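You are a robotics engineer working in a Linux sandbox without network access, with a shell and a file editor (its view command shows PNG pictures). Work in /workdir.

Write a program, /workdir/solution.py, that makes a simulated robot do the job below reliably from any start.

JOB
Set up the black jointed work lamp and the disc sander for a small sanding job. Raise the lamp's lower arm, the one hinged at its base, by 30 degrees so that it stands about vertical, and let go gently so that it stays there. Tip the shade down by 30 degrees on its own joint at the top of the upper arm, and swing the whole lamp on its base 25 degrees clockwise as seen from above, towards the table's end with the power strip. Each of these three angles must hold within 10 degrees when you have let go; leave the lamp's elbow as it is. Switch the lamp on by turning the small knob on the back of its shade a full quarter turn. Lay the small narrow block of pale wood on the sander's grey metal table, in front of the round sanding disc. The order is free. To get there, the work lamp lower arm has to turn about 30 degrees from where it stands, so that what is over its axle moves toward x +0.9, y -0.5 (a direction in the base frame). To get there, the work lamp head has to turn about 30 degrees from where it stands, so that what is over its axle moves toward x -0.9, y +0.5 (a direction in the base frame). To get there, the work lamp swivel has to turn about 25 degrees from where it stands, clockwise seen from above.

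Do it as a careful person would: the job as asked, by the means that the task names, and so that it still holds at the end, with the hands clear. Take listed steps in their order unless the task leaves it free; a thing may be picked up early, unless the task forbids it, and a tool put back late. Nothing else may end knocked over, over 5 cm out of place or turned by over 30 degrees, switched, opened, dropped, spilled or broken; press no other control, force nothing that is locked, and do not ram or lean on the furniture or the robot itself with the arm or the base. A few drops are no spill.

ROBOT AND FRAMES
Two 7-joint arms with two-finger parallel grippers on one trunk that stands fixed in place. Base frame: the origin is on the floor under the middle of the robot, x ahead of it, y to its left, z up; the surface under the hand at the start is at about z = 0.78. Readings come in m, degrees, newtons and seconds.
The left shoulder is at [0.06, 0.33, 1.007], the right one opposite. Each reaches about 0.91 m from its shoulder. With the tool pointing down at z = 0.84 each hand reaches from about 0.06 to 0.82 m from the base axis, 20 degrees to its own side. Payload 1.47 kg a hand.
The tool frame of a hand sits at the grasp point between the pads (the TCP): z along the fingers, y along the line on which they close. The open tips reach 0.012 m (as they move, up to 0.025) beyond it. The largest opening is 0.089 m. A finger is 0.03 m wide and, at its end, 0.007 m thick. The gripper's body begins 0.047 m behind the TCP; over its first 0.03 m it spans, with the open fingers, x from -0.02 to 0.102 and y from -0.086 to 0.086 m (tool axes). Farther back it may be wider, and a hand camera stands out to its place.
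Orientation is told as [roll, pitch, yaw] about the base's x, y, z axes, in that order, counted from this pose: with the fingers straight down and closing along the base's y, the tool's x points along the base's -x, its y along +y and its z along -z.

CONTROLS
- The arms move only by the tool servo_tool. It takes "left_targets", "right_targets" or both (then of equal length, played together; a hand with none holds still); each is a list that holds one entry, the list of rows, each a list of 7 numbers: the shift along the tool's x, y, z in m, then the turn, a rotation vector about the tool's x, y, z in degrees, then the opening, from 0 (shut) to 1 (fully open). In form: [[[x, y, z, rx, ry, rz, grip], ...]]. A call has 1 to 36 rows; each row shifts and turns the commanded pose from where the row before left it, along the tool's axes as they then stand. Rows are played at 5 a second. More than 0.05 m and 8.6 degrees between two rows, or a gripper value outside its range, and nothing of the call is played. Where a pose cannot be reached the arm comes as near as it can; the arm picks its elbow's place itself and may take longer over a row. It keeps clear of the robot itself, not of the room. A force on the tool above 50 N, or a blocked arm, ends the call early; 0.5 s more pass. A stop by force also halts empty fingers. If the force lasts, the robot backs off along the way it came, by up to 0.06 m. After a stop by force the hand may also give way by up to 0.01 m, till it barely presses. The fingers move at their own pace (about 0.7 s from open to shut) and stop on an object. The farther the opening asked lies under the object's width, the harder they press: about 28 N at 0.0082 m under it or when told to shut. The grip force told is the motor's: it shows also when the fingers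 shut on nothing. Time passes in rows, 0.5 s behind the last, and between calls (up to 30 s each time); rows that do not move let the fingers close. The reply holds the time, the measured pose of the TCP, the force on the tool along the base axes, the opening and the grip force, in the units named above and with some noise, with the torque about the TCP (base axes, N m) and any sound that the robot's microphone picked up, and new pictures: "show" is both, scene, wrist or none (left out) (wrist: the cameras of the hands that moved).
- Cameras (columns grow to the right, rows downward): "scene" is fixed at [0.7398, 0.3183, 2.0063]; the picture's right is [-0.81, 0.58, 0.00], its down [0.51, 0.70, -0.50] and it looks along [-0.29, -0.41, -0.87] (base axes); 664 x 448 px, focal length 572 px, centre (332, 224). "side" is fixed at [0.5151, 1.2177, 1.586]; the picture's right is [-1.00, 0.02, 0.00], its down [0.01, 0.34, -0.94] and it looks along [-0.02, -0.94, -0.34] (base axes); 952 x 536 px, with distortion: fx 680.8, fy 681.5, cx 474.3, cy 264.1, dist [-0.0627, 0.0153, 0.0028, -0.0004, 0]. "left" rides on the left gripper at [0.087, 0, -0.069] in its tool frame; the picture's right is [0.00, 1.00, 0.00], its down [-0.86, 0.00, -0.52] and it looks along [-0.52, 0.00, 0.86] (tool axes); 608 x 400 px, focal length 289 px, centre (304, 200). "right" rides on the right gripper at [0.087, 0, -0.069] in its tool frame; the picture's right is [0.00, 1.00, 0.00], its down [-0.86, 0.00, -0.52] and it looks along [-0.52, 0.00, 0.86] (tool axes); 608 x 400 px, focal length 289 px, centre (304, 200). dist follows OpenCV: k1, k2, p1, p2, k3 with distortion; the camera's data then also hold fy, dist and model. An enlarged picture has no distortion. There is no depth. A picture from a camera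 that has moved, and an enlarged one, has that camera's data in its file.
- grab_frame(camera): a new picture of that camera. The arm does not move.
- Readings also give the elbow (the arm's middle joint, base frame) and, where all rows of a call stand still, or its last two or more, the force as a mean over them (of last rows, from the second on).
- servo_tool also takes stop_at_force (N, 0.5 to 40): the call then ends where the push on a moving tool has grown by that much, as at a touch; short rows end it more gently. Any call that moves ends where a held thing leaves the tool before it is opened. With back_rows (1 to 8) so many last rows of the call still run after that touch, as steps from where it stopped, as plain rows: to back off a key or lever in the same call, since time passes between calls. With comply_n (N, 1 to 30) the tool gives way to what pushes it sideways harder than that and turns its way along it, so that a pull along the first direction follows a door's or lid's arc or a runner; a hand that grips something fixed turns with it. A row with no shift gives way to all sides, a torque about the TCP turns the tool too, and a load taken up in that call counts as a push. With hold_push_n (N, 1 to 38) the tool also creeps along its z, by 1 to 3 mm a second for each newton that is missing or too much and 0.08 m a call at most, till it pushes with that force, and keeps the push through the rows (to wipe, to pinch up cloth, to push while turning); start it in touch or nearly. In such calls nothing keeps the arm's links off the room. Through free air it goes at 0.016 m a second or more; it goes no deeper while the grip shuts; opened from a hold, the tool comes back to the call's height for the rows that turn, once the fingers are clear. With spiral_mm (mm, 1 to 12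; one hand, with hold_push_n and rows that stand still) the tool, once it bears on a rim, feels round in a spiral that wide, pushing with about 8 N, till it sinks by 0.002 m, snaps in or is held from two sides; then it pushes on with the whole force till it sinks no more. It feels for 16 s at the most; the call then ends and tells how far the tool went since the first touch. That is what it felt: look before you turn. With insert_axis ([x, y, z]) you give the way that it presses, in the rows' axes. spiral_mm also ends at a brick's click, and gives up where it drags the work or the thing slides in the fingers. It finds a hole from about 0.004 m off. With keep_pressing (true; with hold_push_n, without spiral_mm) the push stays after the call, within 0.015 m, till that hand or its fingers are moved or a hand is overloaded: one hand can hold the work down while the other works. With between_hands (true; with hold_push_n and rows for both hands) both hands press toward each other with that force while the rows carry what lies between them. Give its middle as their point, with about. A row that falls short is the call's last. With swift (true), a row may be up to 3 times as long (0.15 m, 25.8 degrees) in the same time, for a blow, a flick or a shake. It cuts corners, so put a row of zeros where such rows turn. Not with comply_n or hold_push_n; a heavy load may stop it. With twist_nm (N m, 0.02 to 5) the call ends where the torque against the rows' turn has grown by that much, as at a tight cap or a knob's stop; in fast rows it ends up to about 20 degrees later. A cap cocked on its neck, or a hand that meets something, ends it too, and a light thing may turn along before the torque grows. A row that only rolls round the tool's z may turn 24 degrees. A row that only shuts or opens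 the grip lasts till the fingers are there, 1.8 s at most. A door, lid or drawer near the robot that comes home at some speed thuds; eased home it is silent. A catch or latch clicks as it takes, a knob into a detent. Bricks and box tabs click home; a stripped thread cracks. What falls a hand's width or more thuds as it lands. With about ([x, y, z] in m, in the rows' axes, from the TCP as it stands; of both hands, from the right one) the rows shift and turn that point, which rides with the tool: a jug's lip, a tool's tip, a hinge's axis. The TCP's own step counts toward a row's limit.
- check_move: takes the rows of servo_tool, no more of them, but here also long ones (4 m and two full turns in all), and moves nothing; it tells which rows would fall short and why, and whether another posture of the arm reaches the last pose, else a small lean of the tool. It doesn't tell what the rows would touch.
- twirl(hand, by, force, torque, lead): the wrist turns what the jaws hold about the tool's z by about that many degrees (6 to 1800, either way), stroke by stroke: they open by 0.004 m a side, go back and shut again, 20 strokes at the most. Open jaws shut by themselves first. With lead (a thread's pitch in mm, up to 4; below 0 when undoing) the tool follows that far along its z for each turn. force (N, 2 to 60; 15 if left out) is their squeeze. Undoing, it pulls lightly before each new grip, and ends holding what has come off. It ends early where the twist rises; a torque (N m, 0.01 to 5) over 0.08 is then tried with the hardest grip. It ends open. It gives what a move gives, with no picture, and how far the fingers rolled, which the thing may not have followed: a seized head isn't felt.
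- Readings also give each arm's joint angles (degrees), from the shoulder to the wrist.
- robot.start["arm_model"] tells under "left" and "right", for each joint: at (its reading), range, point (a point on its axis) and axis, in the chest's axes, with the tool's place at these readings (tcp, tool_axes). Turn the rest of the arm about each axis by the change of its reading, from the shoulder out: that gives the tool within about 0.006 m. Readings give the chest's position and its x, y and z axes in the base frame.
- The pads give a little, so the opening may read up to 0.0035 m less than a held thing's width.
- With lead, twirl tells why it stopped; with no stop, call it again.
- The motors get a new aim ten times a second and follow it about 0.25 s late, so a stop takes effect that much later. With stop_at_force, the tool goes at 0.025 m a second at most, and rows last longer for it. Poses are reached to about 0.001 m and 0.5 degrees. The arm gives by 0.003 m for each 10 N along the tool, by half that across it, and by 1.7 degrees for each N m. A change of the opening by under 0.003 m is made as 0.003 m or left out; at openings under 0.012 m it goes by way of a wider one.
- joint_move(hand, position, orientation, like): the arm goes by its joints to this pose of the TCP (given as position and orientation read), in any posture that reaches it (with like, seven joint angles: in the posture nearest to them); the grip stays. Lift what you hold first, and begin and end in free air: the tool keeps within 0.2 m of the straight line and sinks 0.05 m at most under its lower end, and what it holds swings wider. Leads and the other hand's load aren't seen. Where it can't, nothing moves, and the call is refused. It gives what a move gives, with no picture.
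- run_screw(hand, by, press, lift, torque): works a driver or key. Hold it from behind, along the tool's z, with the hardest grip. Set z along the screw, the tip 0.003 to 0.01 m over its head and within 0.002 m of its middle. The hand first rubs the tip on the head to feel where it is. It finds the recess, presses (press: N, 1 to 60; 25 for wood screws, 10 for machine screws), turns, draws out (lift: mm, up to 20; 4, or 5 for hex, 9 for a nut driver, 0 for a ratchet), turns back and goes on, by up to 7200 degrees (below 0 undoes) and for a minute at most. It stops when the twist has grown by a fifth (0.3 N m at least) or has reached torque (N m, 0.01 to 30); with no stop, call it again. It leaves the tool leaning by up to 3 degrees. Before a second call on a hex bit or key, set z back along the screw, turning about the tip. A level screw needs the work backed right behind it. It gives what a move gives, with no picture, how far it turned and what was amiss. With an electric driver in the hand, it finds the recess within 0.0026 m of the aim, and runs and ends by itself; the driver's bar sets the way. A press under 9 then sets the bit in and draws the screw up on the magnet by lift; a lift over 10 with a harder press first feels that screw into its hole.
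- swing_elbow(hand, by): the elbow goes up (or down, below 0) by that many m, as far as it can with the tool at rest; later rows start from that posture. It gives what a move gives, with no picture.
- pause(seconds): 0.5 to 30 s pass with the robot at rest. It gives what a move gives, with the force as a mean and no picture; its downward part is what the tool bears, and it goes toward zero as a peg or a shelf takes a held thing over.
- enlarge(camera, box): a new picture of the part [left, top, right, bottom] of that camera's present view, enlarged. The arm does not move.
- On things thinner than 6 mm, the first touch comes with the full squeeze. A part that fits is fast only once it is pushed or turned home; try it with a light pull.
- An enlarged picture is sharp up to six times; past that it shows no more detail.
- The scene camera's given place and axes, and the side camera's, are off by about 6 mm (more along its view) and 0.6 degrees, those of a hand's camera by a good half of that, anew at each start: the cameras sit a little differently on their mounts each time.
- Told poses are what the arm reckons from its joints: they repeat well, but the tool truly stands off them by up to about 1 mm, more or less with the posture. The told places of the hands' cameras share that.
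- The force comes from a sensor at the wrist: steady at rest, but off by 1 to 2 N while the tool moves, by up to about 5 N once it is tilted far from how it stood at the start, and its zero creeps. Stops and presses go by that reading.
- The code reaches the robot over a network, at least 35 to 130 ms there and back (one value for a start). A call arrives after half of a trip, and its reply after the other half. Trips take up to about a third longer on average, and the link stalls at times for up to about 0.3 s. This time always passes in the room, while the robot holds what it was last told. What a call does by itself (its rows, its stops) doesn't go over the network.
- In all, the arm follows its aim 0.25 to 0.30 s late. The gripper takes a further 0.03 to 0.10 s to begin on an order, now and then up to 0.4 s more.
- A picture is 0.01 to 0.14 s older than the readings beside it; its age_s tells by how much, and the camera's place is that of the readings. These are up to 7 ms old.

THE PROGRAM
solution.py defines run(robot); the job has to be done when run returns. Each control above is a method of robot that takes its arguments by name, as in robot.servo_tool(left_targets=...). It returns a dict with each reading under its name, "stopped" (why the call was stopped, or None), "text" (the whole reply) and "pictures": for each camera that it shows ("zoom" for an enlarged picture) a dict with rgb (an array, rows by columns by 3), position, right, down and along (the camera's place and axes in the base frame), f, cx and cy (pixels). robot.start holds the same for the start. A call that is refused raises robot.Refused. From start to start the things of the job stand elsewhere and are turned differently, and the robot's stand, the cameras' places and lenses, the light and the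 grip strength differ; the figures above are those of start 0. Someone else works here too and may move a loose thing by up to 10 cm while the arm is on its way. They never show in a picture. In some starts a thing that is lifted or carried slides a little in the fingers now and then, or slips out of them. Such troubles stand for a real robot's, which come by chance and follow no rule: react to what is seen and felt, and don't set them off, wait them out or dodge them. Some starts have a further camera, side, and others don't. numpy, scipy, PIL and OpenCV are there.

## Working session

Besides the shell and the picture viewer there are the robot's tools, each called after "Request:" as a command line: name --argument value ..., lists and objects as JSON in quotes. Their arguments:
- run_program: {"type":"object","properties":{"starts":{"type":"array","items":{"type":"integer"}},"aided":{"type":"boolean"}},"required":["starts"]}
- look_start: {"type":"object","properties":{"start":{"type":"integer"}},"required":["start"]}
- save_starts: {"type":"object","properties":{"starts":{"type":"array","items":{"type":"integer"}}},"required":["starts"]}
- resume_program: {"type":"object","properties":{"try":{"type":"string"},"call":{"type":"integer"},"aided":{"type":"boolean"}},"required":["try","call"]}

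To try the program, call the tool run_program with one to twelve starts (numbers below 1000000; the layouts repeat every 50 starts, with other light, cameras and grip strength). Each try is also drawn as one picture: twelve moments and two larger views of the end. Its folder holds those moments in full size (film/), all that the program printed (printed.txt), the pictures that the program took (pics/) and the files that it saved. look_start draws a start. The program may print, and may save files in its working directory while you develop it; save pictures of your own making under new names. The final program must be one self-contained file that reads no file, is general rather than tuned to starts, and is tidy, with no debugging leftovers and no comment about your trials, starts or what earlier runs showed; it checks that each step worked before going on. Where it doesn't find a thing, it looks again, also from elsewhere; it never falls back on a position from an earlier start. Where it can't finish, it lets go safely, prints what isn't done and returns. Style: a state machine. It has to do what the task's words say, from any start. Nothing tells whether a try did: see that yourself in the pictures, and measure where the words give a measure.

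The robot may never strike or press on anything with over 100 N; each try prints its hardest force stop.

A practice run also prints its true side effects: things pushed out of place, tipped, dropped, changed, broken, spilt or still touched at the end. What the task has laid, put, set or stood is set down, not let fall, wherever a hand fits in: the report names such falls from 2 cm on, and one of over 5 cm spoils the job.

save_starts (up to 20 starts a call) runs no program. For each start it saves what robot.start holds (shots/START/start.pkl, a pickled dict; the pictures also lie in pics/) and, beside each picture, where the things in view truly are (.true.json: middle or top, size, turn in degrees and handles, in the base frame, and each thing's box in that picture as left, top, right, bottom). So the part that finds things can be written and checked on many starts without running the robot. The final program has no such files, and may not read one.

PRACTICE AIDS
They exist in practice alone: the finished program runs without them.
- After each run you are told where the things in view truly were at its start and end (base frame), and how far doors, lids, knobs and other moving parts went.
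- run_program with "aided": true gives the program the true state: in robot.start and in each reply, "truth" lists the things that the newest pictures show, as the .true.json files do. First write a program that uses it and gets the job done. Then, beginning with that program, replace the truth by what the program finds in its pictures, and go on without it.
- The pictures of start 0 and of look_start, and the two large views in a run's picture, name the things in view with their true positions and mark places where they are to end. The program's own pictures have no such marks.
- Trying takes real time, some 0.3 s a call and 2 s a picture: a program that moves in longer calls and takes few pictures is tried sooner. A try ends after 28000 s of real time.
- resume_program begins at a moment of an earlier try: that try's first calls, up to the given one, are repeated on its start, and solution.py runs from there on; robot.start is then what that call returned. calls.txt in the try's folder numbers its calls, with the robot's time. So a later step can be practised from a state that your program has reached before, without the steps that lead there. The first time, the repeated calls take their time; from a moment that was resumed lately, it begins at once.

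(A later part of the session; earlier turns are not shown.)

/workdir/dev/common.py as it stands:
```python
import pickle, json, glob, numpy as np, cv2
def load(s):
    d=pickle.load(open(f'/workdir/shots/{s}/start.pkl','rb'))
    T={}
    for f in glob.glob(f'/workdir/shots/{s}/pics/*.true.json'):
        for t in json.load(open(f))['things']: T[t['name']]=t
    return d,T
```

```bash
cd /workdir; python3 -c "
import sys; sys.path.insert(0,'dev')
from common import *
for cam in ['scene','right','left']:
  for k in range(2):
    ims=[]
    for s in range(k*9,k*9+9):
        d,T=load(s)
        im=cv2.resize(d['pictures'][cam]['rgb'],(620,420)).copy()
        cv2.putText(im,str(s),(5,25),0,1,(255,0,0),2)
        ims.append(im)
    M=np.vstack([np.hstack(ims[i*3:i*3+3]) for i in range(3)])
    cv2.imwrite(f'dev/m_{cam}{k}.jpg',M[...,::-1])
"
```

```text
(no output)
```

View /workdir/dev/m_scene0.jpg

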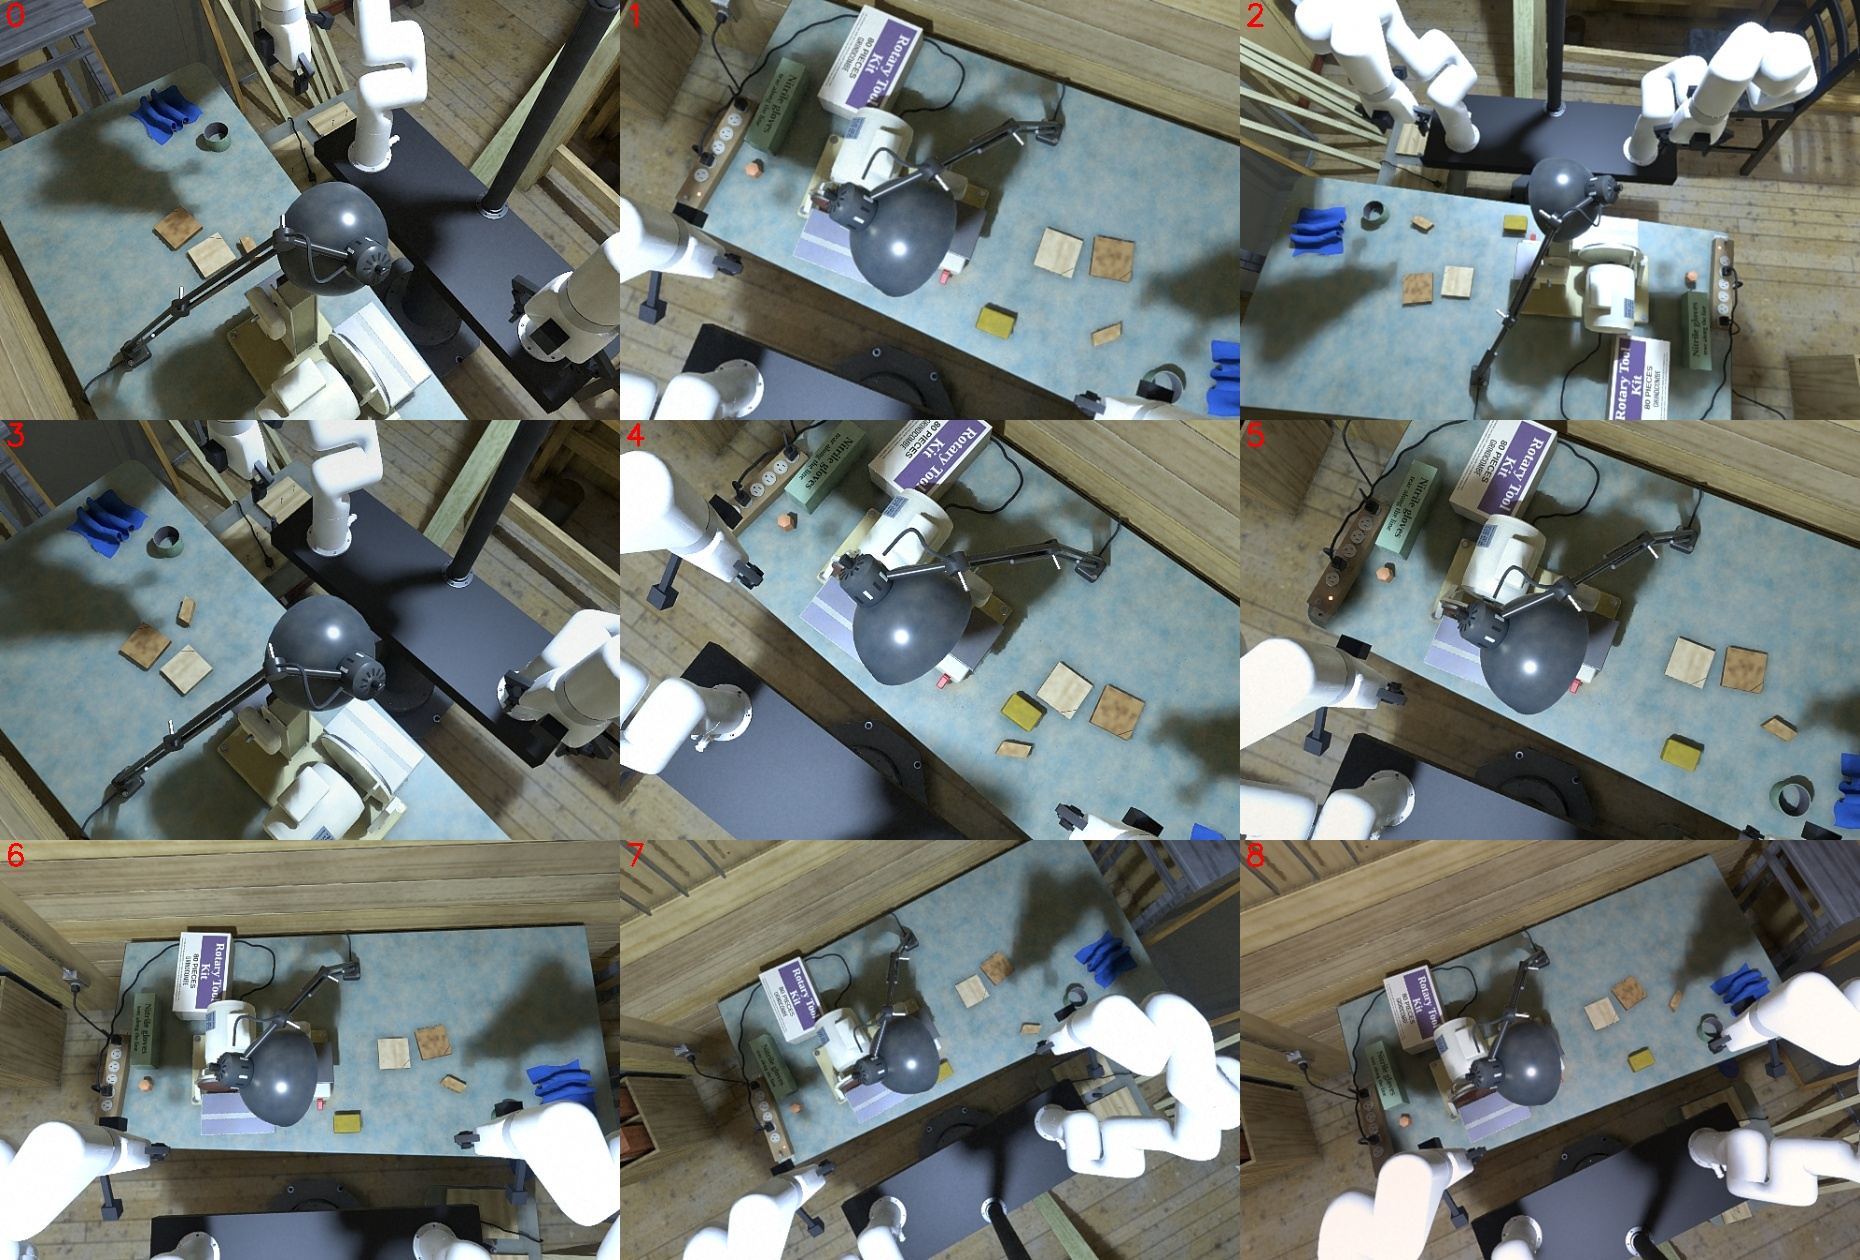

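View /workdir/dev/m_right1.jpg

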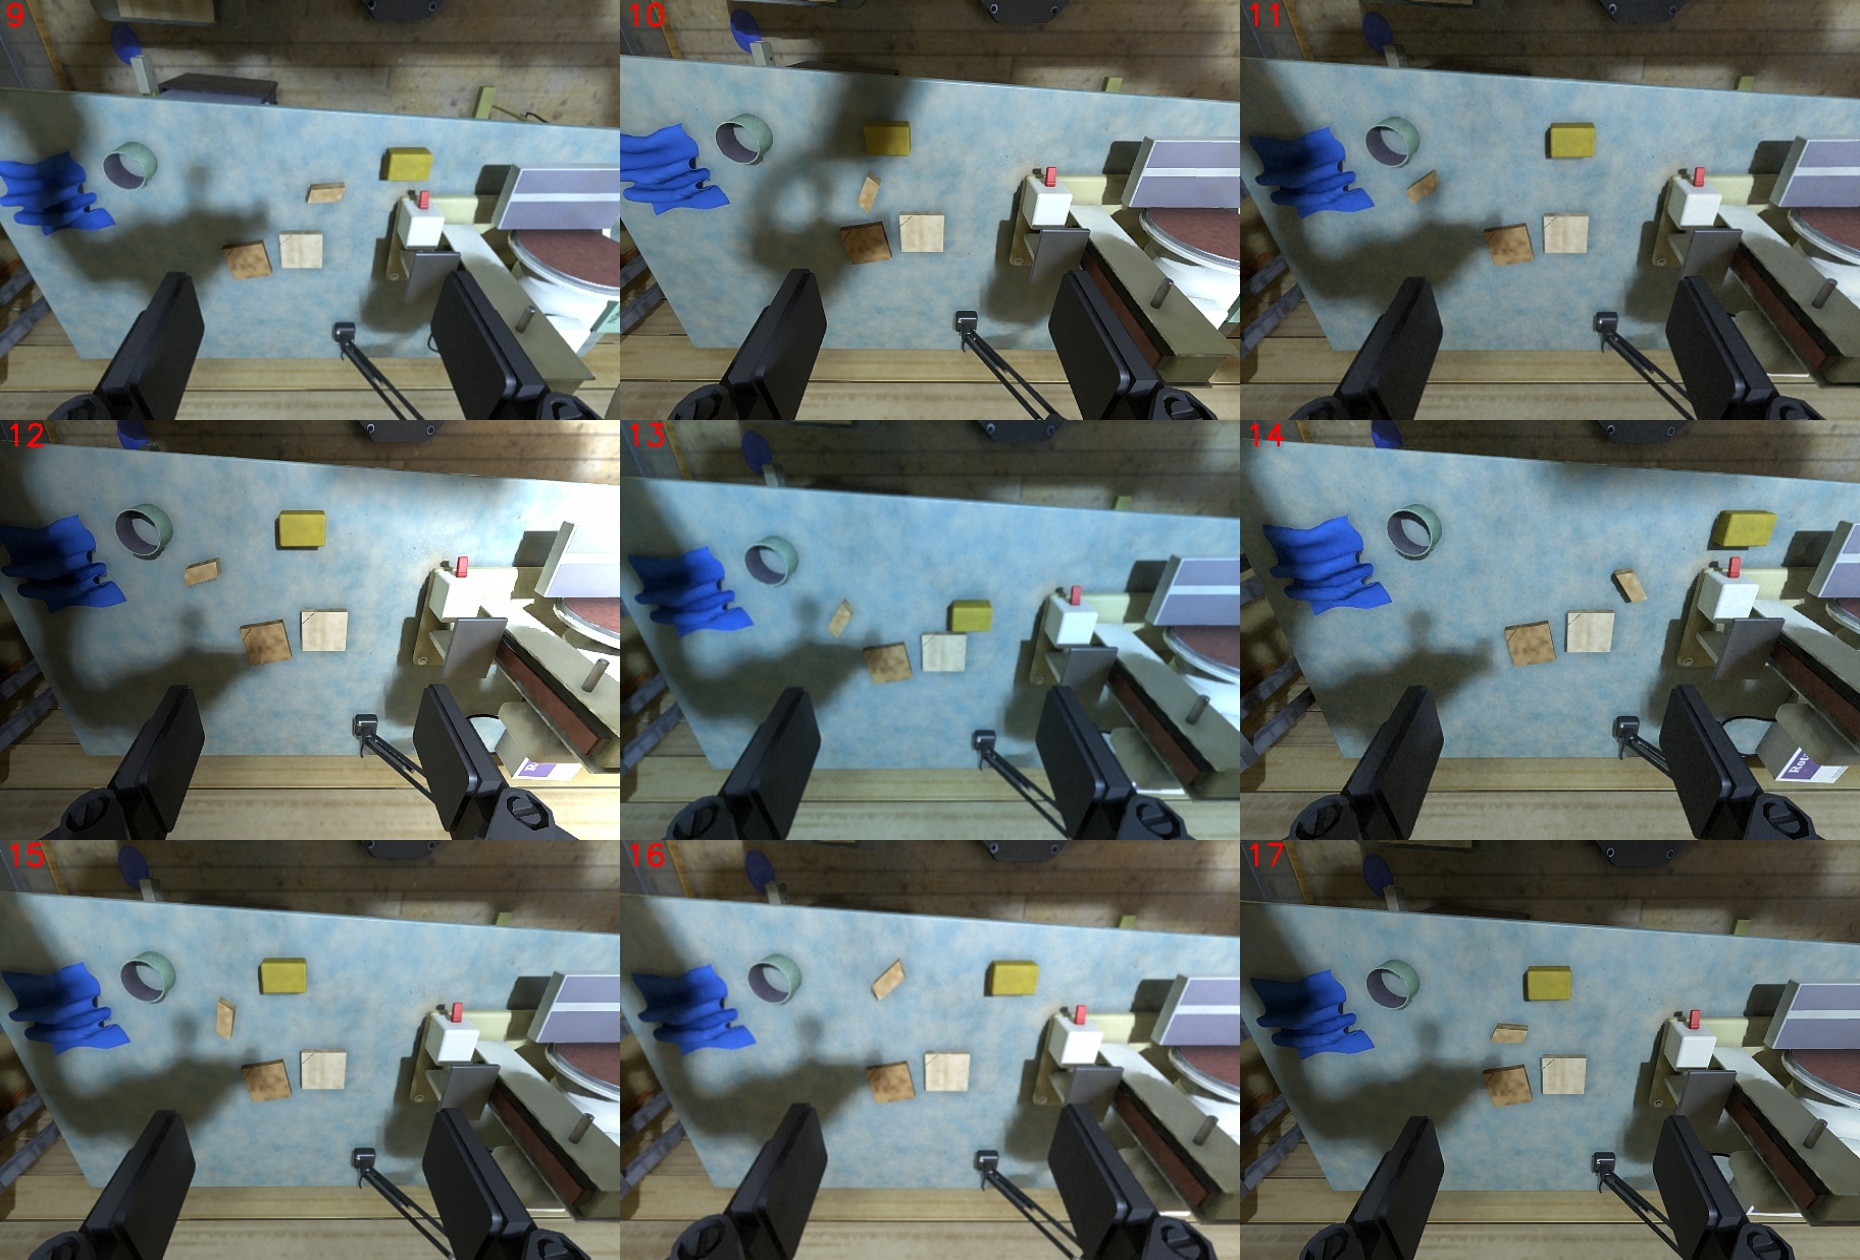

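```bash
cd /workdir; cat > solution.py <<'E'
import numpy as np, pickle
def run(robot):
    out=[]
    for cam,box in [('scene',[280,180,440,330]),('scene',[120,280,240,400]),('side',[420,160,560,300]),('side',[280,250,400,400]),('side',[330,260,560,536]),('scene',[380,265,440,315])]:
        r=robot.enlarge(camera=cam,box=box)
        p=r['pictures']['zoom']
        print({k:(v if k!='rgb' else v.shape) for k,v in p.items()}, list(r.keys()))
        print(r['text'][:600])
    r=robot.check_move(left_targets=[[[0,0,-0.2,0,0,0,1],[-0.1,0,0,0,0,0,1],[-0.6,0,0,0,0,0,1]]])
    print(r)
    print(robot.start.get('truth'))
    print([a for a in dir(robot) if not a.startswith('_')])
E
```

```text
(no output)
```

Request:
run_program --starts '[0]' --aided true

```text
start 0: the program ran to its end; ended at 1 s after 7 calls; force stops 0; side effects: none; picture: runs/002_start0/film.png
truly, at the start (base frame, m): work lamp lower arm middle [0.778, -0.126, 0.997], turned to 0.0 degrees (shut -35.0, open 10.0); work lamp head middle [0.471, 0.056, 1.24], turned to 0.0 degrees (shut -40.0, open 40.0); work lamp swivel middle [0.865, -0.19, 0.824], turned to 22.0 degrees (shut -46.0, open 40.0); work lamp switch middle [0.47, 0.122, 1.29], turned to 0.0 degrees (shut 0.0, open 90.0); wood scrap middle [0.512, -0.256, 0.793], turned 86.0 degrees; disc sander table middle [0.434, 0.148, 0.859], turned to 0.0 degrees (shut 0.0, open 22.0); disc sander disc middle [0.503, 0.16, 0.913], turned to 0.0 degrees (shut 0.0, open 360.0); work lamp upper arm middle [0.616, -0.033, 1.224], turned to 0.0 degrees (shut -40.0, open 15.0); power strip switch middle [0.415, 0.528, 0.838], turned to 36.0 degrees (shut 0.0, open 36.0)
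truly, at the end (base frame, m): work lamp lower arm middle [0.778, -0.126, 0.997], turned to 0.0 degrees (shut -35.0, open 10.0); work lamp head middle [0.471, 0.056, 1.24], turned to 0.0 degrees (shut -40.0, open 40.0); work lamp swivel middle [0.865, -0.19, 0.824], turned to 22.0 degrees (shut -46.0, open 40.0); work lamp switch middle [0.47, 0.122, 1.29], turned to 0.0 degrees (shut 0.0, open 90.0); wood scrap middle [0.512, -0.256, 0.793], turned 86.0 degrees; disc sander table middle [0.434, 0.148, 0.859], turned to 0.0 degrees (shut 0.0, open 22.0); disc sander disc middle [0.503, 0.16, 0.913], turned to 0.0 degrees (shut 0.0, open 360.0); work lamp upper arm middle [0.616, -0.033, 1.224], turned to 0.0 degrees (shut -40.0, open 15.0); power strip switch middle [0.415, 0.528, 0.838], turned to 36.0 degrees (shut 0.0, open 36.0)
truly, parts that move: work lamp lower arm turns from -35 (shut) to 10 (open) degrees: 0 at the start, 0 to 0 on the way, 0 at the end; work lamp head turns from -40 (shut) to 40 (open) degrees: 0 at the start, 0 to 0 on the way, 0 at the end; work lamp swivel turns from -46 (shut) to 40 (open) degrees: 22 at the start, 22 to 22 on the way, 22 at the end; work lamp switch turns from 0 (shut) to 90 (open) degrees: 0 at the start, 0 to 0 on the way, 0 at the end; disc sander table turns from 0 (shut) to 22 (open) degrees: 0 at the start, 0 to 0 on the way, 0 at the end; disc sander disc turns from 0 (shut) to 360 (open) degrees: 0 at the start, 0 to 0 on the way, 0 at the end; work lamp upper arm turns from -40 (shut) to 15 (open) degrees: 0 at the start, 0 to 0 on the way, 0 at the end; power strip switch turns from 0 (shut) to 36 (open) degrees: 36 at the start, 36 to 36 on the way, 36 at the end
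0.872], 'now': 0.0, 'shut_open': [0.0, 22.0]}, {'name': 'disc sander disc', 'centre': [0.503, 0.16, 0.913], 'moves': 'turns', 'axis': [-1.0, 0.0, 0.0], 'pivot': [0.5, 0.16, 0.913], 'now': 0.0, 'shut_open': [0.0, 360.0]}, {'name': 'work lamp upper arm', 'centre': [0.616, -0.033, 1.224], 'handles': [[0.645, -0.047, 1.19]], 'moves': 'turns', 'axis': [-0.52, -0.85, 0.0], 'pivot': [0.733, -0.092, 1.086], 'now': 0.0, 'shut_open': [-40.0, 15.0]}, {'name': 'power strip switch', 'centre': [0.415, 0.528, 0.838], 'handles': [[0.415, 0.526, 0.845]], 'moves': 'turns', 'axis': [0.99, -0.11, 0.0], 'pivot': [0.416, 0.532, 0.822], 'now': 36.0, 'shut_open': [0.0, 36.0]}], 'pictures': {}}
[{'name': 'work lamp lower arm', 'centre': [0.778, -0.126, 0.997], 'handles': [[0.799, -0.141, 0.958]], 'moves': 'turns', 'axis': [-0.52, -0.85, 0.0], 'pivot': [0.865, -0.19, 0.83], 'now': 0.0, 'shut_open': [-35.0, 10.0]}, {'name': 'work lamp head', 'centre': [0.471, 0.056, 1.24], 'handles': [[0.469, 0.091, 1.265]], 'moves': 'turns', 'axis': [-0.52, -0.85, 0.0], 'pivot': [0.557, -0.002, 1.295], 'now': 0.0, 'shut_open': [-40.0, 40.0]}, {'name': 'work lamp swivel', 'centre': [0.865, -0.19, 0.824], 'moves': 'turns', 'axis': [0.0, 0.0, 1.0], 'pivot': [0.865, -0.19, 0.78], 'now': 22.0, 'shut_open': [-46.0, 40.0]}, {'name': 'work lamp switch', 'centre': [0.47, 0.122, 1.29], 'handles': [[0.47, 0.124, 1.291]], 'moves': 'turns', 'axis': [-0.03, -0.78, -0.62], 'pivot': [0.47, 0.114, 1.284], 'now': 0.0, 'shut_open': [0.0, 90.0]}, {'name': 'wood scrap', 'centre': [0.512, -0.256, 0.793], 'size': [0.075, 0.032, 0.026], 'yaw': 86.0, 'tilt': 0, 'foot_top_z': [0.78, 0.806]}, {'name': 'disc sander table', 'centre': [0.434, 0.148, 0.859], 'handles': [[0.382, 0.148, 0.86]], 'moves': 'turns', 'axis': [0.0, -1.0, 0.0], 'pivot':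 [0.492, 0.16, 0.872], 'now': 0.0, 'shut_open': [0.0, 22.0]}, {'name': 'disc sander disc', 'centre': [0.503, 0.16, 0.913], 'moves': 'turns', 'axis': [-1.0, 0.0, 0.0], 'pivot': [0.5, 0.16, 0.913], 'now': 0.0, 'shut_open': [0.0, 360.0]}, {'name': 'work lamp upper arm', 'centre': [0.616, -0.033, 1.224], 'handles': [[0.645, -0.047, 1.19]], 'moves': 'turns', 'axis': [-0.52, -0.85, 0.0], 'pivot': [0.733, -0.092, 1.086], 'now': 0.0, 'shut_open': [-40.0, 15.0]}, {'name': 'power strip switch', 'centre': [0.415, 0.528, 0.838], 'handles': [[0.415, 0.526, 0.845]], 'moves': 'turns', 'axis': [0.99, -0.11, 0.0], 'pivot': [0.416, 0.532, 0.822], 'now': 36.0, 'shut_open': [0.0, 36.0]}]
['Refused', 'start']
```

```bash
cd /workdir; ls -R runs/002_start0 | head -40; head -c 3500 runs/002_start0/printed.txt; cat runs/002_start0/calls.txt; grep -o "{'stopped.*'truth'" runs/002_start0/printed.txt | head -c 1500; python3 -c "
import cv2,glob,numpy as np
ims=[cv2.imread(f) for f in sorted(glob.glob('runs/002_start0/pics/*zoom*.png'))]
print([i.shape for i in ims])
H=640
ims=[cv2.resize(i,(int(i.shape[1]*H/i.shape[0]),H)) for i in ims]
rows=[np.hstack(ims[:3]),np.hstack(ims[3:])]
W=max(r.shape[1] for r in rows)
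cv2.imwrite('dev/a.jpg',np.vstack([np.pad(r,((0,0),(0,W-r.shape[1]),(0,0))) for r in rows]))
"
```

```text
runs/002_start0:
calls.txt
film
film.png
pics
printed.txt
solution.py

runs/002_start0/film:
00_0s.png
01_0s.png
02_0s.png
03_0s.png
04_0s.png
05_0s.png
06_1s.png
07_1s.png
08_1s.png
09_1s.png
10_1s.png
11_1s.png

runs/002_start0/pics:
000_left.json
000_left.png
000_right.json
000_right.png
000_scene.json
000_scene.png
000_side.json
000_side.png
001_zoom.json
001_zoom.png
002_zoom.json
002_zoom.png
003_zoom.json
003_zoom.png
004_zoom.json
004_zoom.png
005_zoom.json
{'position': array([0.7398, 0.3183, 2.0063]), 'right': array([-0.8115,  0.5844,  0.    ]), 'down': array([ 0.506 ,  0.7026, -0.5004]), 'along': array([-0.2924, -0.4061, -0.8658]), 'f': 1709.5, 'cx': 248.4, 'cy': 131.4, 'age_s': 0.026, 'rgb': (448, 664, 3)} ['stopped', 'text', '2.99 times; it has an f, cx and cy of its own', 'truth', 'pictures']
2.99 times; it has an f, cx and cy of its own
{'position': array([0.7398, 0.3183, 2.0063]), 'right': array([-0.8115,  0.5844,  0.    ]), 'down': array([ 0.506 ,  0.7026, -0.5004]), 'along': array([-0.2924, -0.4061, -0.8658]), 'f': 2136.9, 'cx': 899.5, 'cy': -209.1, 'age_s': 0.023, 'rgb': (448, 664, 3)} ['stopped', 'text', '3.73 times; it has an f, cx and cy of its own', 'truth', 'pictures']
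3.73 times; it has an f, cx and cy of its own
{'position': array([0.5151, 1.2177, 1.586 ]), 'right': array([-0.9998,  0.0219,  0.    ]), 'down': array([ 0.0074,  0.3369, -0.9415]), 'along': array([-0.0206, -0.9413, -0.337 ]), 'f': 2604.0, 'cx': 415.6, 'cy': 399.3, 'age_s': 0.03, 'rgb': (537, 952, 3)} ['stopped', 'text', '3.82 times; it has an f, cx and cy of its own', 'truth', 'pictures']
3.82 times; it has an f, cx and cy of its own
{'position': array([0.5151, 1.2177, 1.586 ]), 'right': array([-0.9998,  0.0219,  0.    ]), 'down': array([ 0.0074,  0.3369, -0.9415]), 'along': array([-0.0206, -0.9413, -0.337 ]), 'f': 2425.3, 'cx': 956.5, 'cy': 50.8, 'age_s': 0.037, 'rgb': (537, 952, 3)} ['stopped', 'text', '3.56 times; it has an f, cx and cy of its own', 'truth', 'pictures']
3.56 times; it has an f, cx and cy of its own
{'position': array([0.5151, 1.2177, 1.586 ]), 'right': array([-0.9998,  0.0219,  0.    ]), 'down': array([ 0.0074,  0.3369, -0.9415]), 'along': array([-0.0206, -0.9413, -0.337 ]), 'f': 1313.4, 'cx': 533.0, 'cy': 8.0, 'age_s': 0.034, 'rgb': (537, 952, 3)} ['stopped', 'text', '1.93 times; it has an f, cx and cy of its own', 'truth', 'pictures']
1.93 times; it has an f, cx and cy of its own
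{'position': array([0.7398, 0.3183, 2.0063]), 'right': array([-0.8115,  0.5844,  0.    ]), 'down': array([ 0.506 ,  0.7026, -0.5004]), 'along': array([-0.2924, -0.4061, -0.8658]), 'f': 5128.6, 'cx': -366.9, 'cy': -367.4, 'age_s': 0.017, 'rgb': (448, 664, 3)} ['stopped', 'text', '8.96 times; it has an f, cx and cy of its own', 'truth', 'pictures']
8.96 times; it has an f, cx and cy of its own
{'stopped': None, 'text': 'left hand would fall short: row 1, 2, 3 (row 1: the arm is stretched; short by 0.054 m and 0.0 degrees; no clear posture reaches the last pose from here)', 'left hand would fall short': 'row 1, 2, 3 (row 1: the arm is stretched; short by 0.054 m and 0.0 degrees; no clear posture reaches the last pose from here)', 'truth': [{'name': 'work lamp lower arm', 'centre': [0.778, -0.126, 0.997], 'handles': [[0.799, -0.141, 0.958]], 'moves': 'turns', 'axis': [-0.52, -0.85, 0.0], 'pivot': [0.865, -0.19, 0.83], 'now': 0.0, 'shut_open': [-35.0, 10.0]}, {'name': 'work lamp head', 'centre': [0.471, 0.056, 1.24], 'handles': [[0.469, 0.091, 1.265]], 'moves': 'turns', 'axis': [-0.52, -0.85, 0.0], 'pivot': [0.557, -0.002, 1.295], 'now': 0.0, 'shut_open': [-40.0, 40.0]}, {'name': 'work lamp swivel', 'centre': [0.865, -0.19, 0.824], 'moves': 'turns', 'axis': [0.0, 0.0, 1.0], 'pivot': [0.865, -0.19, 0.78], 'now': 22.0, 'shut_open': [-46.0, 40.0]}, {'name': 'work lamp switch', 'centre': [0.47, 0.122, 1.29], 'handles': [[0.47, 0.124, 1.291]], 'moves': 'turns', 'axis': [-0.03, -0.78, -0.62], 'pivot': [0.47, 0.114, 1.284], 1 0.1 s enlarge
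2 0.3 s enlarge
3 0.5 s enlarge
4 0.6 s enlarge
5 0.7 s enlarge
6 0.9 s enlarge
7 1.0 s check_move
{'stopped': None, 'text': 'left hand would fall short: row 1, 2, 3 (row 1: the arm is stretched; short by 0.054 m and 0.0 degrees; no clear posture reaches the last pose from here)', 'left hand would fall short': 'row 1, 2, 3 (row 1: the arm is stretched; short by 0.054 m and 0.0 degrees; no clear posture reaches the last pose from here)', 'truth'
[(448, 664, 3), (448, 664, 3), (537, 952, 3), (537, 952, 3), (537, 952, 3), (448, 664, 3)]
```

View /workdir/dev/a.jpg

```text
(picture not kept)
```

```bash
cd /workdir; cat > dev/kin.py <<'E'
import numpy as np
from scipy.spatial.transform import Rotation as Ro
from scipy.optimize import least_squares
def rot(ax,deg):
    ax=np.asarray(ax,float); return Ro.from_rotvec(ax/np.linalg.norm(ax)*np.radians(deg)).as_matrix()
def unit(v): v=np.asarray(v,float); return v/np.linalg.norm(v)
class Arm:
    def __init__(s,start,hand):
        m=start['arm_model'][hand]; c=np.array(start['chest position'])
        s.q0=np.array(m['at']); s.rng=np.array(m['range']); s.P=np.array(m['point'])+c; s.A=np.array([unit(a) for a in m['axis']])
        s.tcp=np.array(m['tcp'])+c; s.R=np.array(m['tool_axes']).T
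    def fk(s,q):
        R=np.eye(3); t=np.zeros(3); P=[];A=[]
        for i in range(7):
            p=R@s.P[i]+t; a=R@s.A[i]; P.append(p);A.append(a)
            r=rot(a,q[i]-s.q0[i]); R=r@R; t=r@(t-p)+p
        return R@s.tcp+t,R@s.R,np.array(P),np.array(A)
    def ik(s,p,R,q,it=100):
        q=np.array(q,float)
        for k in range(it):
            pp,RR,P,A=s.fk(q)
            e=np.r_[p-pp,0.3*Ro.from_matrix(R@RR.T).as_rotvec()]
            if np.linalg.norm(e)<2e-4: break
            J=np.vstack([np.cross(A,pp-P).T,0.3*A.T])
            free=np.ones(7,bool)
            for _ in range(3):
                Jf=J*free
                dq=np.degrees(Jf.T@np.linalg.solve(Jf@Jf.T+2e-4*np.eye(6),e))
                bad=((q>=s.rng[:,1]-1e-6)&(dq>0))|((q<=s.rng[:,0]+1e-6)&(dq<0))
                if not bad.any(): break
                free&=~bad
            dq*=min(1,8/np.abs(dq).max())
            q=np.clip(q+dq,s.rng[:,0],s.rng[:,1])
        return q,np.linalg.norm(e)
    def path(s,q,p,R,n=15):
        p0,R0,_,_=s.fk(q); rv=Ro.from_matrix(R@R0.T).as_rotvec(); worst=0
        for i in range(1,n+1):
            q,e=s.ik(p0+(p-p0)*i/n,Ro.from_rotvec(rv*i/n).as_matrix()@R0,q); worst=max(worst,e)
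        return q,e,worst
def frame(z,xhint):
    z=unit(z); x=unit(np.asarray(xhint,float)-z*np.dot(xhint,z)); return np.c_[x,np.cross(z,x),z]
E
python3 -c "
import sys; sys.path.insert(0,'dev')
from common import *; from kin import *
np.set_printoptions(precision=3,suppress=True,linewidth=150)
d,T=load(0)
L=Arm(d,'left'); Rr=Arm(d,'right')
n=unit([.03,.78,.62])
for base in [(.865,-.19),(.915,-.24),(.915,-.29),(.815,-.09),(.915,-.09)]:
  k=np.array([.47,.124,1.291])+[base[0]-.865,base[1]+.19,0]
  print(base)
  for roll in (-90,-45,0,45,90,135):
    R=frame(-n,[-1,0,0])@rot([0,0,1],roll)
    q,e,w=L.path(L.q0,k+n*.08,R); q2,e2,w2=L.path(q,k,R)
    print('  knob roll',roll,q.round(),round(e,4),q2.round(),round(e2,4),L.fk(q2)[2][3])
for base in [(.865,-.19),(.915,-.24),(.915,-.14),(.915,-.09)]:
  for h in (.98,1.05,1.1):
    p=np.array([base[0]-.005,base[1]+.005,h])
    for yaw in (-10,0,10,20,33):
      o=[]
      for pitch in (-15,0,15,30):
        z=rot([0,0,1],yaw)@rot([0,1,0],pitch)@[1,0,0]
        q,e,w=Rr.path(Rr.q0,p,frame(z,[0,0,-1]),8)
        o.append(round(e,3))
      print(base,h,yaw,np.array(o),q.round())
"
```

```text
(0.865, -0.19)
  knob roll -90 [ 96. -27. -72.  74.  22.  94. -63.] 0.0 [ 89. -27. -62.  90.  23.  81. -65.] 0.0001 [0.104 0.441 1.28 ]
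  knob roll -45 [107. -42. -63.  75.   2.  91. -96.] 0.0 [104. -43. -60.  91.   3.  77. -96.] 0.0 [0.146 0.494 1.24 ]
  knob roll 0 [ 117.  -54.  -54.   75.  -15.   93. -130.] 0.0 [ 116.  -57.  -55.   91.  -17.   79. -128.] 0.0 [0.198 0.518 1.192]
  knob roll 45 [ 126.  -63.  -45.   74.  -30.   97. -166.] 0.0 [ 126.  -69.  -47.   89.  -34.   85. -162.] 0.0001 [0.245 0.516 1.147]
  knob roll 90 [ 175.  -85.   10.   82.  -87.  137. -175.] 0.055 [ 175.  -94.    0.   92.  -85.  128. -175.] 0.0455 [0.355 0.356 1.039]
  knob roll 135 [ 175.  -86.   14.   95.  -67.  142. -175.] 0.2201 [ 175.  -94.    4.  108.  -72.  132. -175.] 0.2221 [0.355 0.359 1.037]
(0.915, -0.24)
  knob roll -90 [125. -28. -91.  62.  17.  92. -59.] 0.0 [118. -24. -86.  78.  21.  79. -63.] 0.0001 [0.162 0.408 1.276]
  knob roll -45 [126. -39. -77.  62.   1.  90. -96.] 0.0 [123. -39. -75.  79.   1.  76. -96.] 0.0 [0.196 0.448 1.244]
  knob roll 0 [ 132.  -49.  -65.   62.  -16.   92. -132.] 0.0 [ 130.  -52.  -65.   78.  -18.   78. -130.] 0.0 [0.236 0.467 1.205]
  knob roll 45 [ 138.  -57.  -54.   61.  -31.   96. -170.] 0.0 [ 137.  -63.  -56.   77.  -34.   83. -166.] 0.0001 [0.271 0.466 1.167]
  knob roll 90 [ 175.  -87.    2.   82.  -89.  128. -175.] 0.0863 [ 175.  -94.   -7.   89.  -89.  120. -175.] 0.0766 [0.355 0.349 1.041]
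  knob roll 135 [ 175.  -90.    5.   99.  -76.  132. -175.] 0.2594 [ 175.  -96.   -5.  109.  -83.  123. -175.] 0.257 [0.356 0.351 1.028]
(0.915, -0.29)
  knob roll -90 [132. -26. -94.  62.  17.  88. -57.] 0.0 [129. -23. -91.  76.  21.  75. -60.] 0.0 [0.175 0.388 1.276]
  knob roll -45 [132. -36. -81.  63.   2.  86. -94.] 0.0 [131. -36. -80.  77.   2.  73. -95.] 0.0 [0.206 0.421 1.25 ]
  knob roll 0 [ 137.  -47.  -69.   62.  -15.   87. -131.] 0.0 [ 136.  -49.  -70.   77.  -17.   74. -129.] 0.0 [0.244 0.439 1.214]
  knob roll 45 [ 143.  -55.  -58.   61.  -31.   91. -168.] 0.0 [ 143.  -59.  -60.   75.  -34.   79. -165.] 0.0 [0.278 0.439 1.178]
  knob roll 90 [ 175.  -86.   -6.   82.  -89.  120. -175.] 0.0841 [ 175.  -92.  -15.   89.  -90.  112. -175.] 0.0752 [0.355 0.342 1.047]
  knob roll 135 [ 175.  -91.   -3.  104.  -82.  123. -175.] 0.2617 [ 175.  -96.  -14.  111.  -90.  114. -175.] 0.2569 [0.357 0.343 1.029]
(0.815, -0.09)
  knob roll -90 [ 80. -35. -62.  77.  19. 104. -66.] 0.0 [ 71. -37. -52.  96.  20.  90. -67.] 0.0001 [0.05  0.486 1.26 ]
  knob roll -45 [ 93. -50. -54.  78.   1. 101. -97.] 0.0 [ 88. -52. -51.  97.   1.  86. -97.] 0.0 [0.093 0.543 1.212]
  knob roll 0 [ 105.  -61.  -45.   77.  -15.  103. -130.] 0.0 [ 103.  -66.  -45.   96.  -17.   89. -128.] 0.0001 [0.152 0.57  1.158]
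  knob roll 45 [ 116.  -70.  -36.   76.  -28.  107. -165.] 0.0 [ 116.  -77.  -38.   95.  -31.   95. -161.] 0.0001 [0.208 0.565 1.113]
  knob roll 90 [ 175.  -78.   27.   76.  -88.  154. -175.] 0.0254 [ 175.  -91.   15.   90.  -81.  143. -175.] 0.011 [0.351 0.369 1.053]
  knob roll 135 [ 175.  -70.   35.   72.  -61.  167. -175.] 0.159 [ 175.  -88.   20.   97.  -58.  150. -175.] 0.1694 [0.348 0.373 1.068]
(0.915, -0.09)
  knob roll -90 [123. -38. -91.  46.  10. 110. -62.] 0.0001 [105. -33. -81.  74.  16.  93. -68.] 0.0001 [0.149 0.464 1.258]
  knob roll -45 [ 124.  -46.  -76.   46.   -5.  110. -100.] 0.0 [ 111.  -48.  -69.   75.   -3.   91. -101.] 0.0001 [0.178 0.504 1.218]
  knob roll 0 [ 128.  -53.  -62.   45.  -20.  112. -139.] 0.0001 [ 119.  -60.  -58.   74.  -20.   94. -135.] 0.0001 [0.214 0.52  1.177]
  knob roll 45 [ 137.  -61.  -40.   43.  -43.  118. -175.] 0.0001 [ 133.  -75.  -39.   72.  -45.  105. -166.] 0.0001 [0.272 0.505 1.122]
  knob roll 90 [ 175.  -82.   30.   73.  -96.  152. -175.] 0.1071 [ 169.  -95.   16.   82.  -86.  142. -175.] 0.1175 [0.348 0.399 1.033]
  knob roll 135 [ 175.  -69.   46.   62.  -62.  178. -175.] 0.2288 [ 175.  -74.   39.   65.  -57.  178. -175.] 0.2497 [0.326 0.386 1.128]
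(0.865, -0.19) 0.98 -10 [0. 0. 0. 0.] [  44.   55.  -46.   79.   19.    4. -157.]
(0.865, -0.19) 0.98 0 [0. 0. 0. 0.] [ 168.  -49. -148.   73.  -95.   20. -101.]
(0.865, -0.19) 0.98 10 [0.04 0.   0.   0.  ] [ 166.  -50. -151.   73.  -84.    8. -117.]
(0.865, -0.19) 0.98 20 [0.    0.007 0.    0.   ] [ 159.  -54. -140.   75.  -67.    4. -148.]
(0.865, -0.19) 0.98 33 [0.004 0.    0.    0.002] [ 144.  -86.  -91.   72.  -90.   31. -175.]
(0.865, -0.19) 1.05 -10 [0. 0. 0. 0.] [  45.   50.  -49.   75.   19.   11. -159.]
(0.865, -0.19) 1.05 0 [0. 0. 0. 0.] [ 166.  -45. -143.   72.  -82.   24. -115.]
(0.865, -0.19) 1.05 10 [0.029 0.    0.    0.   ] [ 163.  -46. -143.   73.  -70.   14. -133.]
(0.865, -0.19) 1.05 20 [0.01  0.038 0.    0.   ] [ 155.  -51. -132.   74.  -58.   12. -158.]
(0.865, -0.19) 1.05 33 [0.    0.    0.    0.006] [ 145.  -83.  -83.   70.  -90.   39. -175.]
(0.865, -0.19) 1.1 -10 [0. 0. 0. 0.] [  45.   48.  -51.   71.   19.   18. -160.]
(0.865, -0.19) 1.1 0 [0. 0. 0. 0.] [  34.   41.  -32.   74.   17.   11. -175.]
(0.865, -0.19) 1.1 10 [0. 0. 0. 0.] [ 161.  -44. -137.   70.  -63.   20. -142.]
(0.865, -0.19) 1.1 20 [0.006 0.034 0.    0.   ] [ 155.  -49. -127.   71.  -53.   18. -164.]
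(0.865, -0.19) 1.1 33 [0.   0.   0.   0.01] [ 146.  -81.  -79.   67.  -90.   44. -175.]
(0.915, -0.24) 0.98 -10 [0. 0. 0. 0.] [ 170.  -59. -145.   56.  -90.   30. -109.]
(0.915, -0.24) 0.98 0 [0. 0. 0. 0.] [ 167.  -59. -146.   57.  -82.   19. -122.]
(0.915, -0.24) 0.98 10 [0.    0.001 0.    0.   ] [ 162.  -62. -140.   58.  -70.   13. -144.]
(0.915, -0.24) 0.98 20 [0.016 0.    0.    0.   ] [ 157.  -68. -126.   58.  -59.   14. -172.]
(0.915, -0.24) 0.98 33 [0.046 0.032 0.034 0.04 ] [ 146.  -90.  -86.   63.  -96.   33. -175.]
(0.915, -0.24) 1.05 -10 [0. 0. 0. 0.] [  31.   59.  -44.   57.   26.   17. -166.]
(0.915, -0.24) 1.05 0 [0. 0. 0. 0.] [ 167.  -56. -141.   55.  -72.   24. -133.]
(0.915, -0.24) 1.05 10 [0.024 0.    0.    0.   ] [ 162.  -59. -135.   56.  -62.   20. -153.]
(0.915, -0.24) 1.05 20 [0.005 0.    0.    0.   ] [ 156.  -65. -120.   55.  -57.   22. -175.]
(0.915, -0.24) 1.05 33 [0.04  0.036 0.036 0.044] [ 146.  -81.  -88.   61.  -88.   35. -175.]
(0.915, -0.24) 1.1 -10 [0. 0. 0. 0.] [  30.   58.  -47.   50.   27.   25. -167.]
(0.915, -0.24) 1.1 0 [0. 0. 0. 0.] [ 167.  -55. -138.   50.  -67.   30. -141.]
(0.915, -0.24) 1.1 10 [0.002 0.    0.    0.   ] [ 163.  -57. -131.   51.  -58.   26. -159.]
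(0.915, -0.24) 1.1 20 [0.001 0.    0.    0.   ] [ 157.  -69. -103.   48.  -70.   35. -175.]
(0.915, -0.24) 1.1 33 [0.038 0.036 0.04  0.05 ] [ 147.  -79.  -84.   59.  -88.   40. -175.]
(0.915, -0.14) 0.98 -10 [0. 0. 0. 0.] [  36.   71.  -51.   48.   21.   20. -149.]
(0.915, -0.14) 0.98 0 [0. 0. 0. 0.] [  31.   64.  -34.   54.   21.   10. -167.]
(0.915, -0.14) 0.98 10 [0.005 0.001 0.    0.   ] [ 175.  -65. -144.   49.  -73.   18. -136.]
(0.915, -0.14) 0.98 20 [0.034 0.08  0.    0.   ] [ 171.  -68. -136.   51.  -58.   14. -162.]
(0.915, -0.14) 0.98 33 [0.043 0.02  0.014 0.021] [ 159.  -88.  -89.   53.  -94.   32. -175.]
(0.915, -0.14) 1.05 -10 [0. 0. 0. 0.] [  33.   68.  -51.   39.   21.   29. -150.]
(0.915, -0.14) 1.05 0 [0. 0. 0. 0.] [  31.   61.  -37.   48.   22.   19. -168.]
(0.915, -0.14) 1.05 10 [0. 0. 0. 0.] [ 175.  -62. -138.   46.  -66.   25. -146.]
(0.915, -0.14) 1.05 20 [0.024 0.    0.    0.   ] [ 172.  -64. -132.   47.  -53.   22. -168.]
(0.915, -0.14) 1.05 33 [0.034 0.017 0.015 0.026] [ 160.  -80.  -90.   52.  -87.   35. -175.]
(0.915, -0.14) 1.1 -10 [0.    0.    0.    0.003] [  24.   67.  -34.   23.    1.   39. -145.]
(0.915, -0.14) 1.1 0 [0. 0. 0. 0.] [  28.   61.  -38.   38.   22.   28. -168.]
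(0.915, -0.14) 1.1 10 [0. 0. 0. 0.] [ 175.  -65. -123.   38.  -74.   35. -152.]
(0.915, -0.14) 1.1 20 [0.022 0.015 0.    0.   ] [ 175.  -64. -130.   39.  -49.   29. -173.]
(0.915, -0.14) 1.1 33 [0.031 0.018 0.019 0.032] [ 161.  -76.  -89.   50.  -85.   38. -175.]
(0.915, -0.09) 0.98 -10 [0. 0. 0. 0.] [  29.   79.  -47.   23.    9.   33. -136.]
(0.915, -0.09) 0.98 0 [0. 0. 0. 0.] [  34.   72.  -44.   42.   26.   18. -161.]
(0.915, -0.09) 0.98 10 [0. 0. 0. 0.] [ 175.  -79. -108.   40. -106.   35. -136.]
(0.915, -0.09) 0.98 20 [0.014 0.005 0.    0.   ] [ 175.  -76. -121.   40.  -78.   23. -156.]
(0.915, -0.09) 0.98 33 [0.045 0.019 0.01  0.016] [ 167.  -86.  -93.   46.  -90.   30. -175.]
(0.915, -0.09) 1.05 -10 [0.    0.    0.    0.009] [  26.   74.  -37.   19.    1.   39. -138.]
(0.915, -0.09) 1.05 0 [0. 0. 0. 0.] [  30.   71.  -45.   30.   25.   29. -161.]
(0.915, -0.09) 1.05 10 [0. 0. 0. 0.] [  23.   62.  -16.   40.    8.   19. -173.]
(0.915, -0.09) 1.05 20 [0.051 0.    0.    0.002] [ 175.  -81.  -87.   36. -103.   40. -162.]
(0.915, -0.09) 1.05 33 [0.036 0.015 0.011 0.022] [ 168.  -82.  -88.   45.  -90.   37. -175.]
(0.915, -0.09) 1.1 -10 [0.    0.    0.    0.018] [  29.   66.  -37.   28.    0.   37. -141.]
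(0.915, -0.09) 1.1 0 [0.    0.    0.    0.008] [  22.   70.  -24.   17.    1.   37. -154.]
(0.915, -0.09) 1.1 10 [0.    0.    0.    0.002] [  19.   67.  -10.   23.    1.   31. -170.]
(0.915, -0.09) 1.1 20 [0.049 0.    0.    0.01 ] [ 175.  -77.  -88.   36.  -99.   43. -163.]
(0.915, -0.09) 1.1 33 [0.032 0.015 0.014 0.029] [ 169.  -80.  -81.   43.  -94.   42. -175.]/workdir/dev/kin.py:32: RuntimeWarning: divide by zero encountered in scalar divide
  dq*=min(1,8/np.abs(dq).max())
```

```bash
cd /workdir; cat > dev/lib.py <<'E'
import numpy as np, pickle, json
from scipy.spatial.transform import Rotation as Ro
np.set_printoptions(precision=4,suppress=True,linewidth=170)
R0=np.diag([-1.,1,-1])
def rot(ax,deg):
    ax=np.asarray(ax,float); return Ro.from_rotvec(ax/np.linalg.norm(ax)*np.radians(deg)).as_matrix()
def unit(v): v=np.asarray(v,float); return v/np.linalg.norm(v)
def frame(z,xhint):
    z=unit(z); x=unit(np.asarray(xhint,float)-z*np.dot(xhint,z)); return np.c_[x,np.cross(z,x),z]
Z=np.array([0,0,1.])
CAM=np.array([.087,0,-.069]); CR=np.array([[0,1,0],[-.856,0,-.517],[-.517,0,.856]]).T
def look(eye,target,down):
    al=unit(np.array(target)-eye); d=unit(np.array(down)-al*np.dot(down,al)); C=np.c_[np.cross(d,al),d,al]
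    R=Ro.from_matrix(C@CR.T).as_matrix(); return np.array(eye)-R@CAM,R
class Hand:
    def __init__(s,robot,name):
        s.r=robot; s.n=name; s.grip=1.0; s.take(robot.start); s.shots=[]
    def take(s,r):
        s.last=r
        s.p=np.array(r[s.n+'_position']); s.R=Ro.from_euler('xyz',r[s.n+'_orientation'],degrees=True).as_matrix()@R0
        s.F=np.array(r[s.n+'_ft_force']); s.T=np.array(r[s.n+'_wrist_torque']); s.q=np.array(r[s.n+'_joint angles'])
    def follow(s,poses,grip=None,step=.035,turn=7.5,**kw):
        if grip is not None: s.grip=grip
        rows=[]; p,R=s.p,s.R
        for P,Q in poses:
            rv=Ro.from_matrix(R.T@Q).as_rotvec(degrees=True); d=np.array(P)-p
            n=max(1,int(np.ceil(max(np.linalg.norm(d)/step,np.linalg.norm(rv)/turn))))
            for i in range(n):
                rows.append([float(v) for v in np.r_[R.T@d/n,rv/n,s.grip]]); R=R@Ro.from_rotvec(rv/n,degrees=True).as_matrix()
            p=np.array(P)
        for i in range(0,len(rows),36):
            r=s.r.servo_tool(**{s.n+'_targets':[rows[i:i+36]]},**kw); s.take(r)
            if r['stopped']: break
        s.err=(np.linalg.norm(s.p-p),np.degrees(Ro.from_matrix(R.T@s.R).magnitude()))
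        return r
    def go(s,p,R=None,**kw): return s.follow([(p,s.R if R is None else R)],**kw)
    def still(s,grip=None,n=3,**kw):
        if grip is not None: s.grip=grip
        r=s.r.servo_tool(**{s.n+'_targets':[[[0,0,0,0,0,0,s.grip]]*n]},**kw); s.take(r); return r
    def say(s,tag=''):
        r=s.last; t={x['name']:x for x in r.get('truth',[])}
        ang=[t.get('work lamp '+n,{}).get('now') for n in ('swivel','lower arm','upper arm','head','switch')]
        print(tag,s.n,'t',r['t'],'p',s.p,'err %.4f %.1f'%getattr(s,'err',(0,0)),'F',s.F,'T',s.T,'open',r[s.n+'_opening'],r[s.n+'_grasp_force'],'q',s.q.round().astype(int),'lamp',ang,r['stopped'] or '',[ (k,v) for k,v in r.items() if 'sound' in k or 'hear' in k])
E
cat > dev/e1.py <<'E'
def run(robot):
    L=Hand(robot,'left'); R=Hand(robot,'right')
    T={x['name']:x for x in robot.start['truth']}
    k=np.array(T['work lamp switch']['handles'][0]); n=-unit(T['work lamp switch']['axis'])
    off=k-[.47,.124,1.291]
    def shot(H,tag):
        H.say(tag); robot.grab_frame(camera=H.n)
    Rk=frame(-n,[-1,0,0])
    L.follow([(k+n*.12+[0,.05,0],Rk)]); shot(L,'far')
    print(L.last['text'])
    L.go(k+n*.06,Rk); shot(L,'near')
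    L.go(k+n*.06,Rk@rot(Z,-90)); shot(L,'near90')
    L.go(k+n*.12+[0,.05,0],Rk)
    L.go(*look(np.array([.25,.36,1.3])+off,np.array([.55,0,1.15])+off,Z)); shot(L,'v1')
    L.go(*look(np.array([.45,.45,1.15])+off,np.array([.6,0,1.1])+off,Z)); shot(L,'v2')
    L.go(*look(np.array([.2,.2,1.1])+off,np.array([.55,0,1.15])+off,Z)); shot(L,'v3')
    L.go([.327,.33,1.229],R0)
    R.follow([(R.p,rot(Z,-90)@R0),(R.p,rot(Z,-150)@R0)]); shot(R,'turned')
    R.go(*look(np.array([.36,-.55,1.25])+off,np.array([.68,-.07,1.1])+off,-Z)); shot(R,'r1')
    R.go(*look(np.array([.55,-.42,1.15])+off,np.array([.8,-.14,.97])+off,-Z)); shot(R,'r2')
    R.go(*look(np.array([.4,-.3,1.4])+off,np.array([.55,0,1.22])+off,-Z)); shot(R,'r3')
    R.go(*look(np.array([.5,-.3,1.15])+off,np.array([.85,-.17,.97])+off,-Z)); shot(R,'r4')
    R.go(*look(np.array([.3,-.35,1.2])+off,np.array([.6,-.05,1.1])+off,-Z)); shot(R,'r5')
E
cat dev/lib.py dev/e1.py > solution.py
```

```text
(no output)
```

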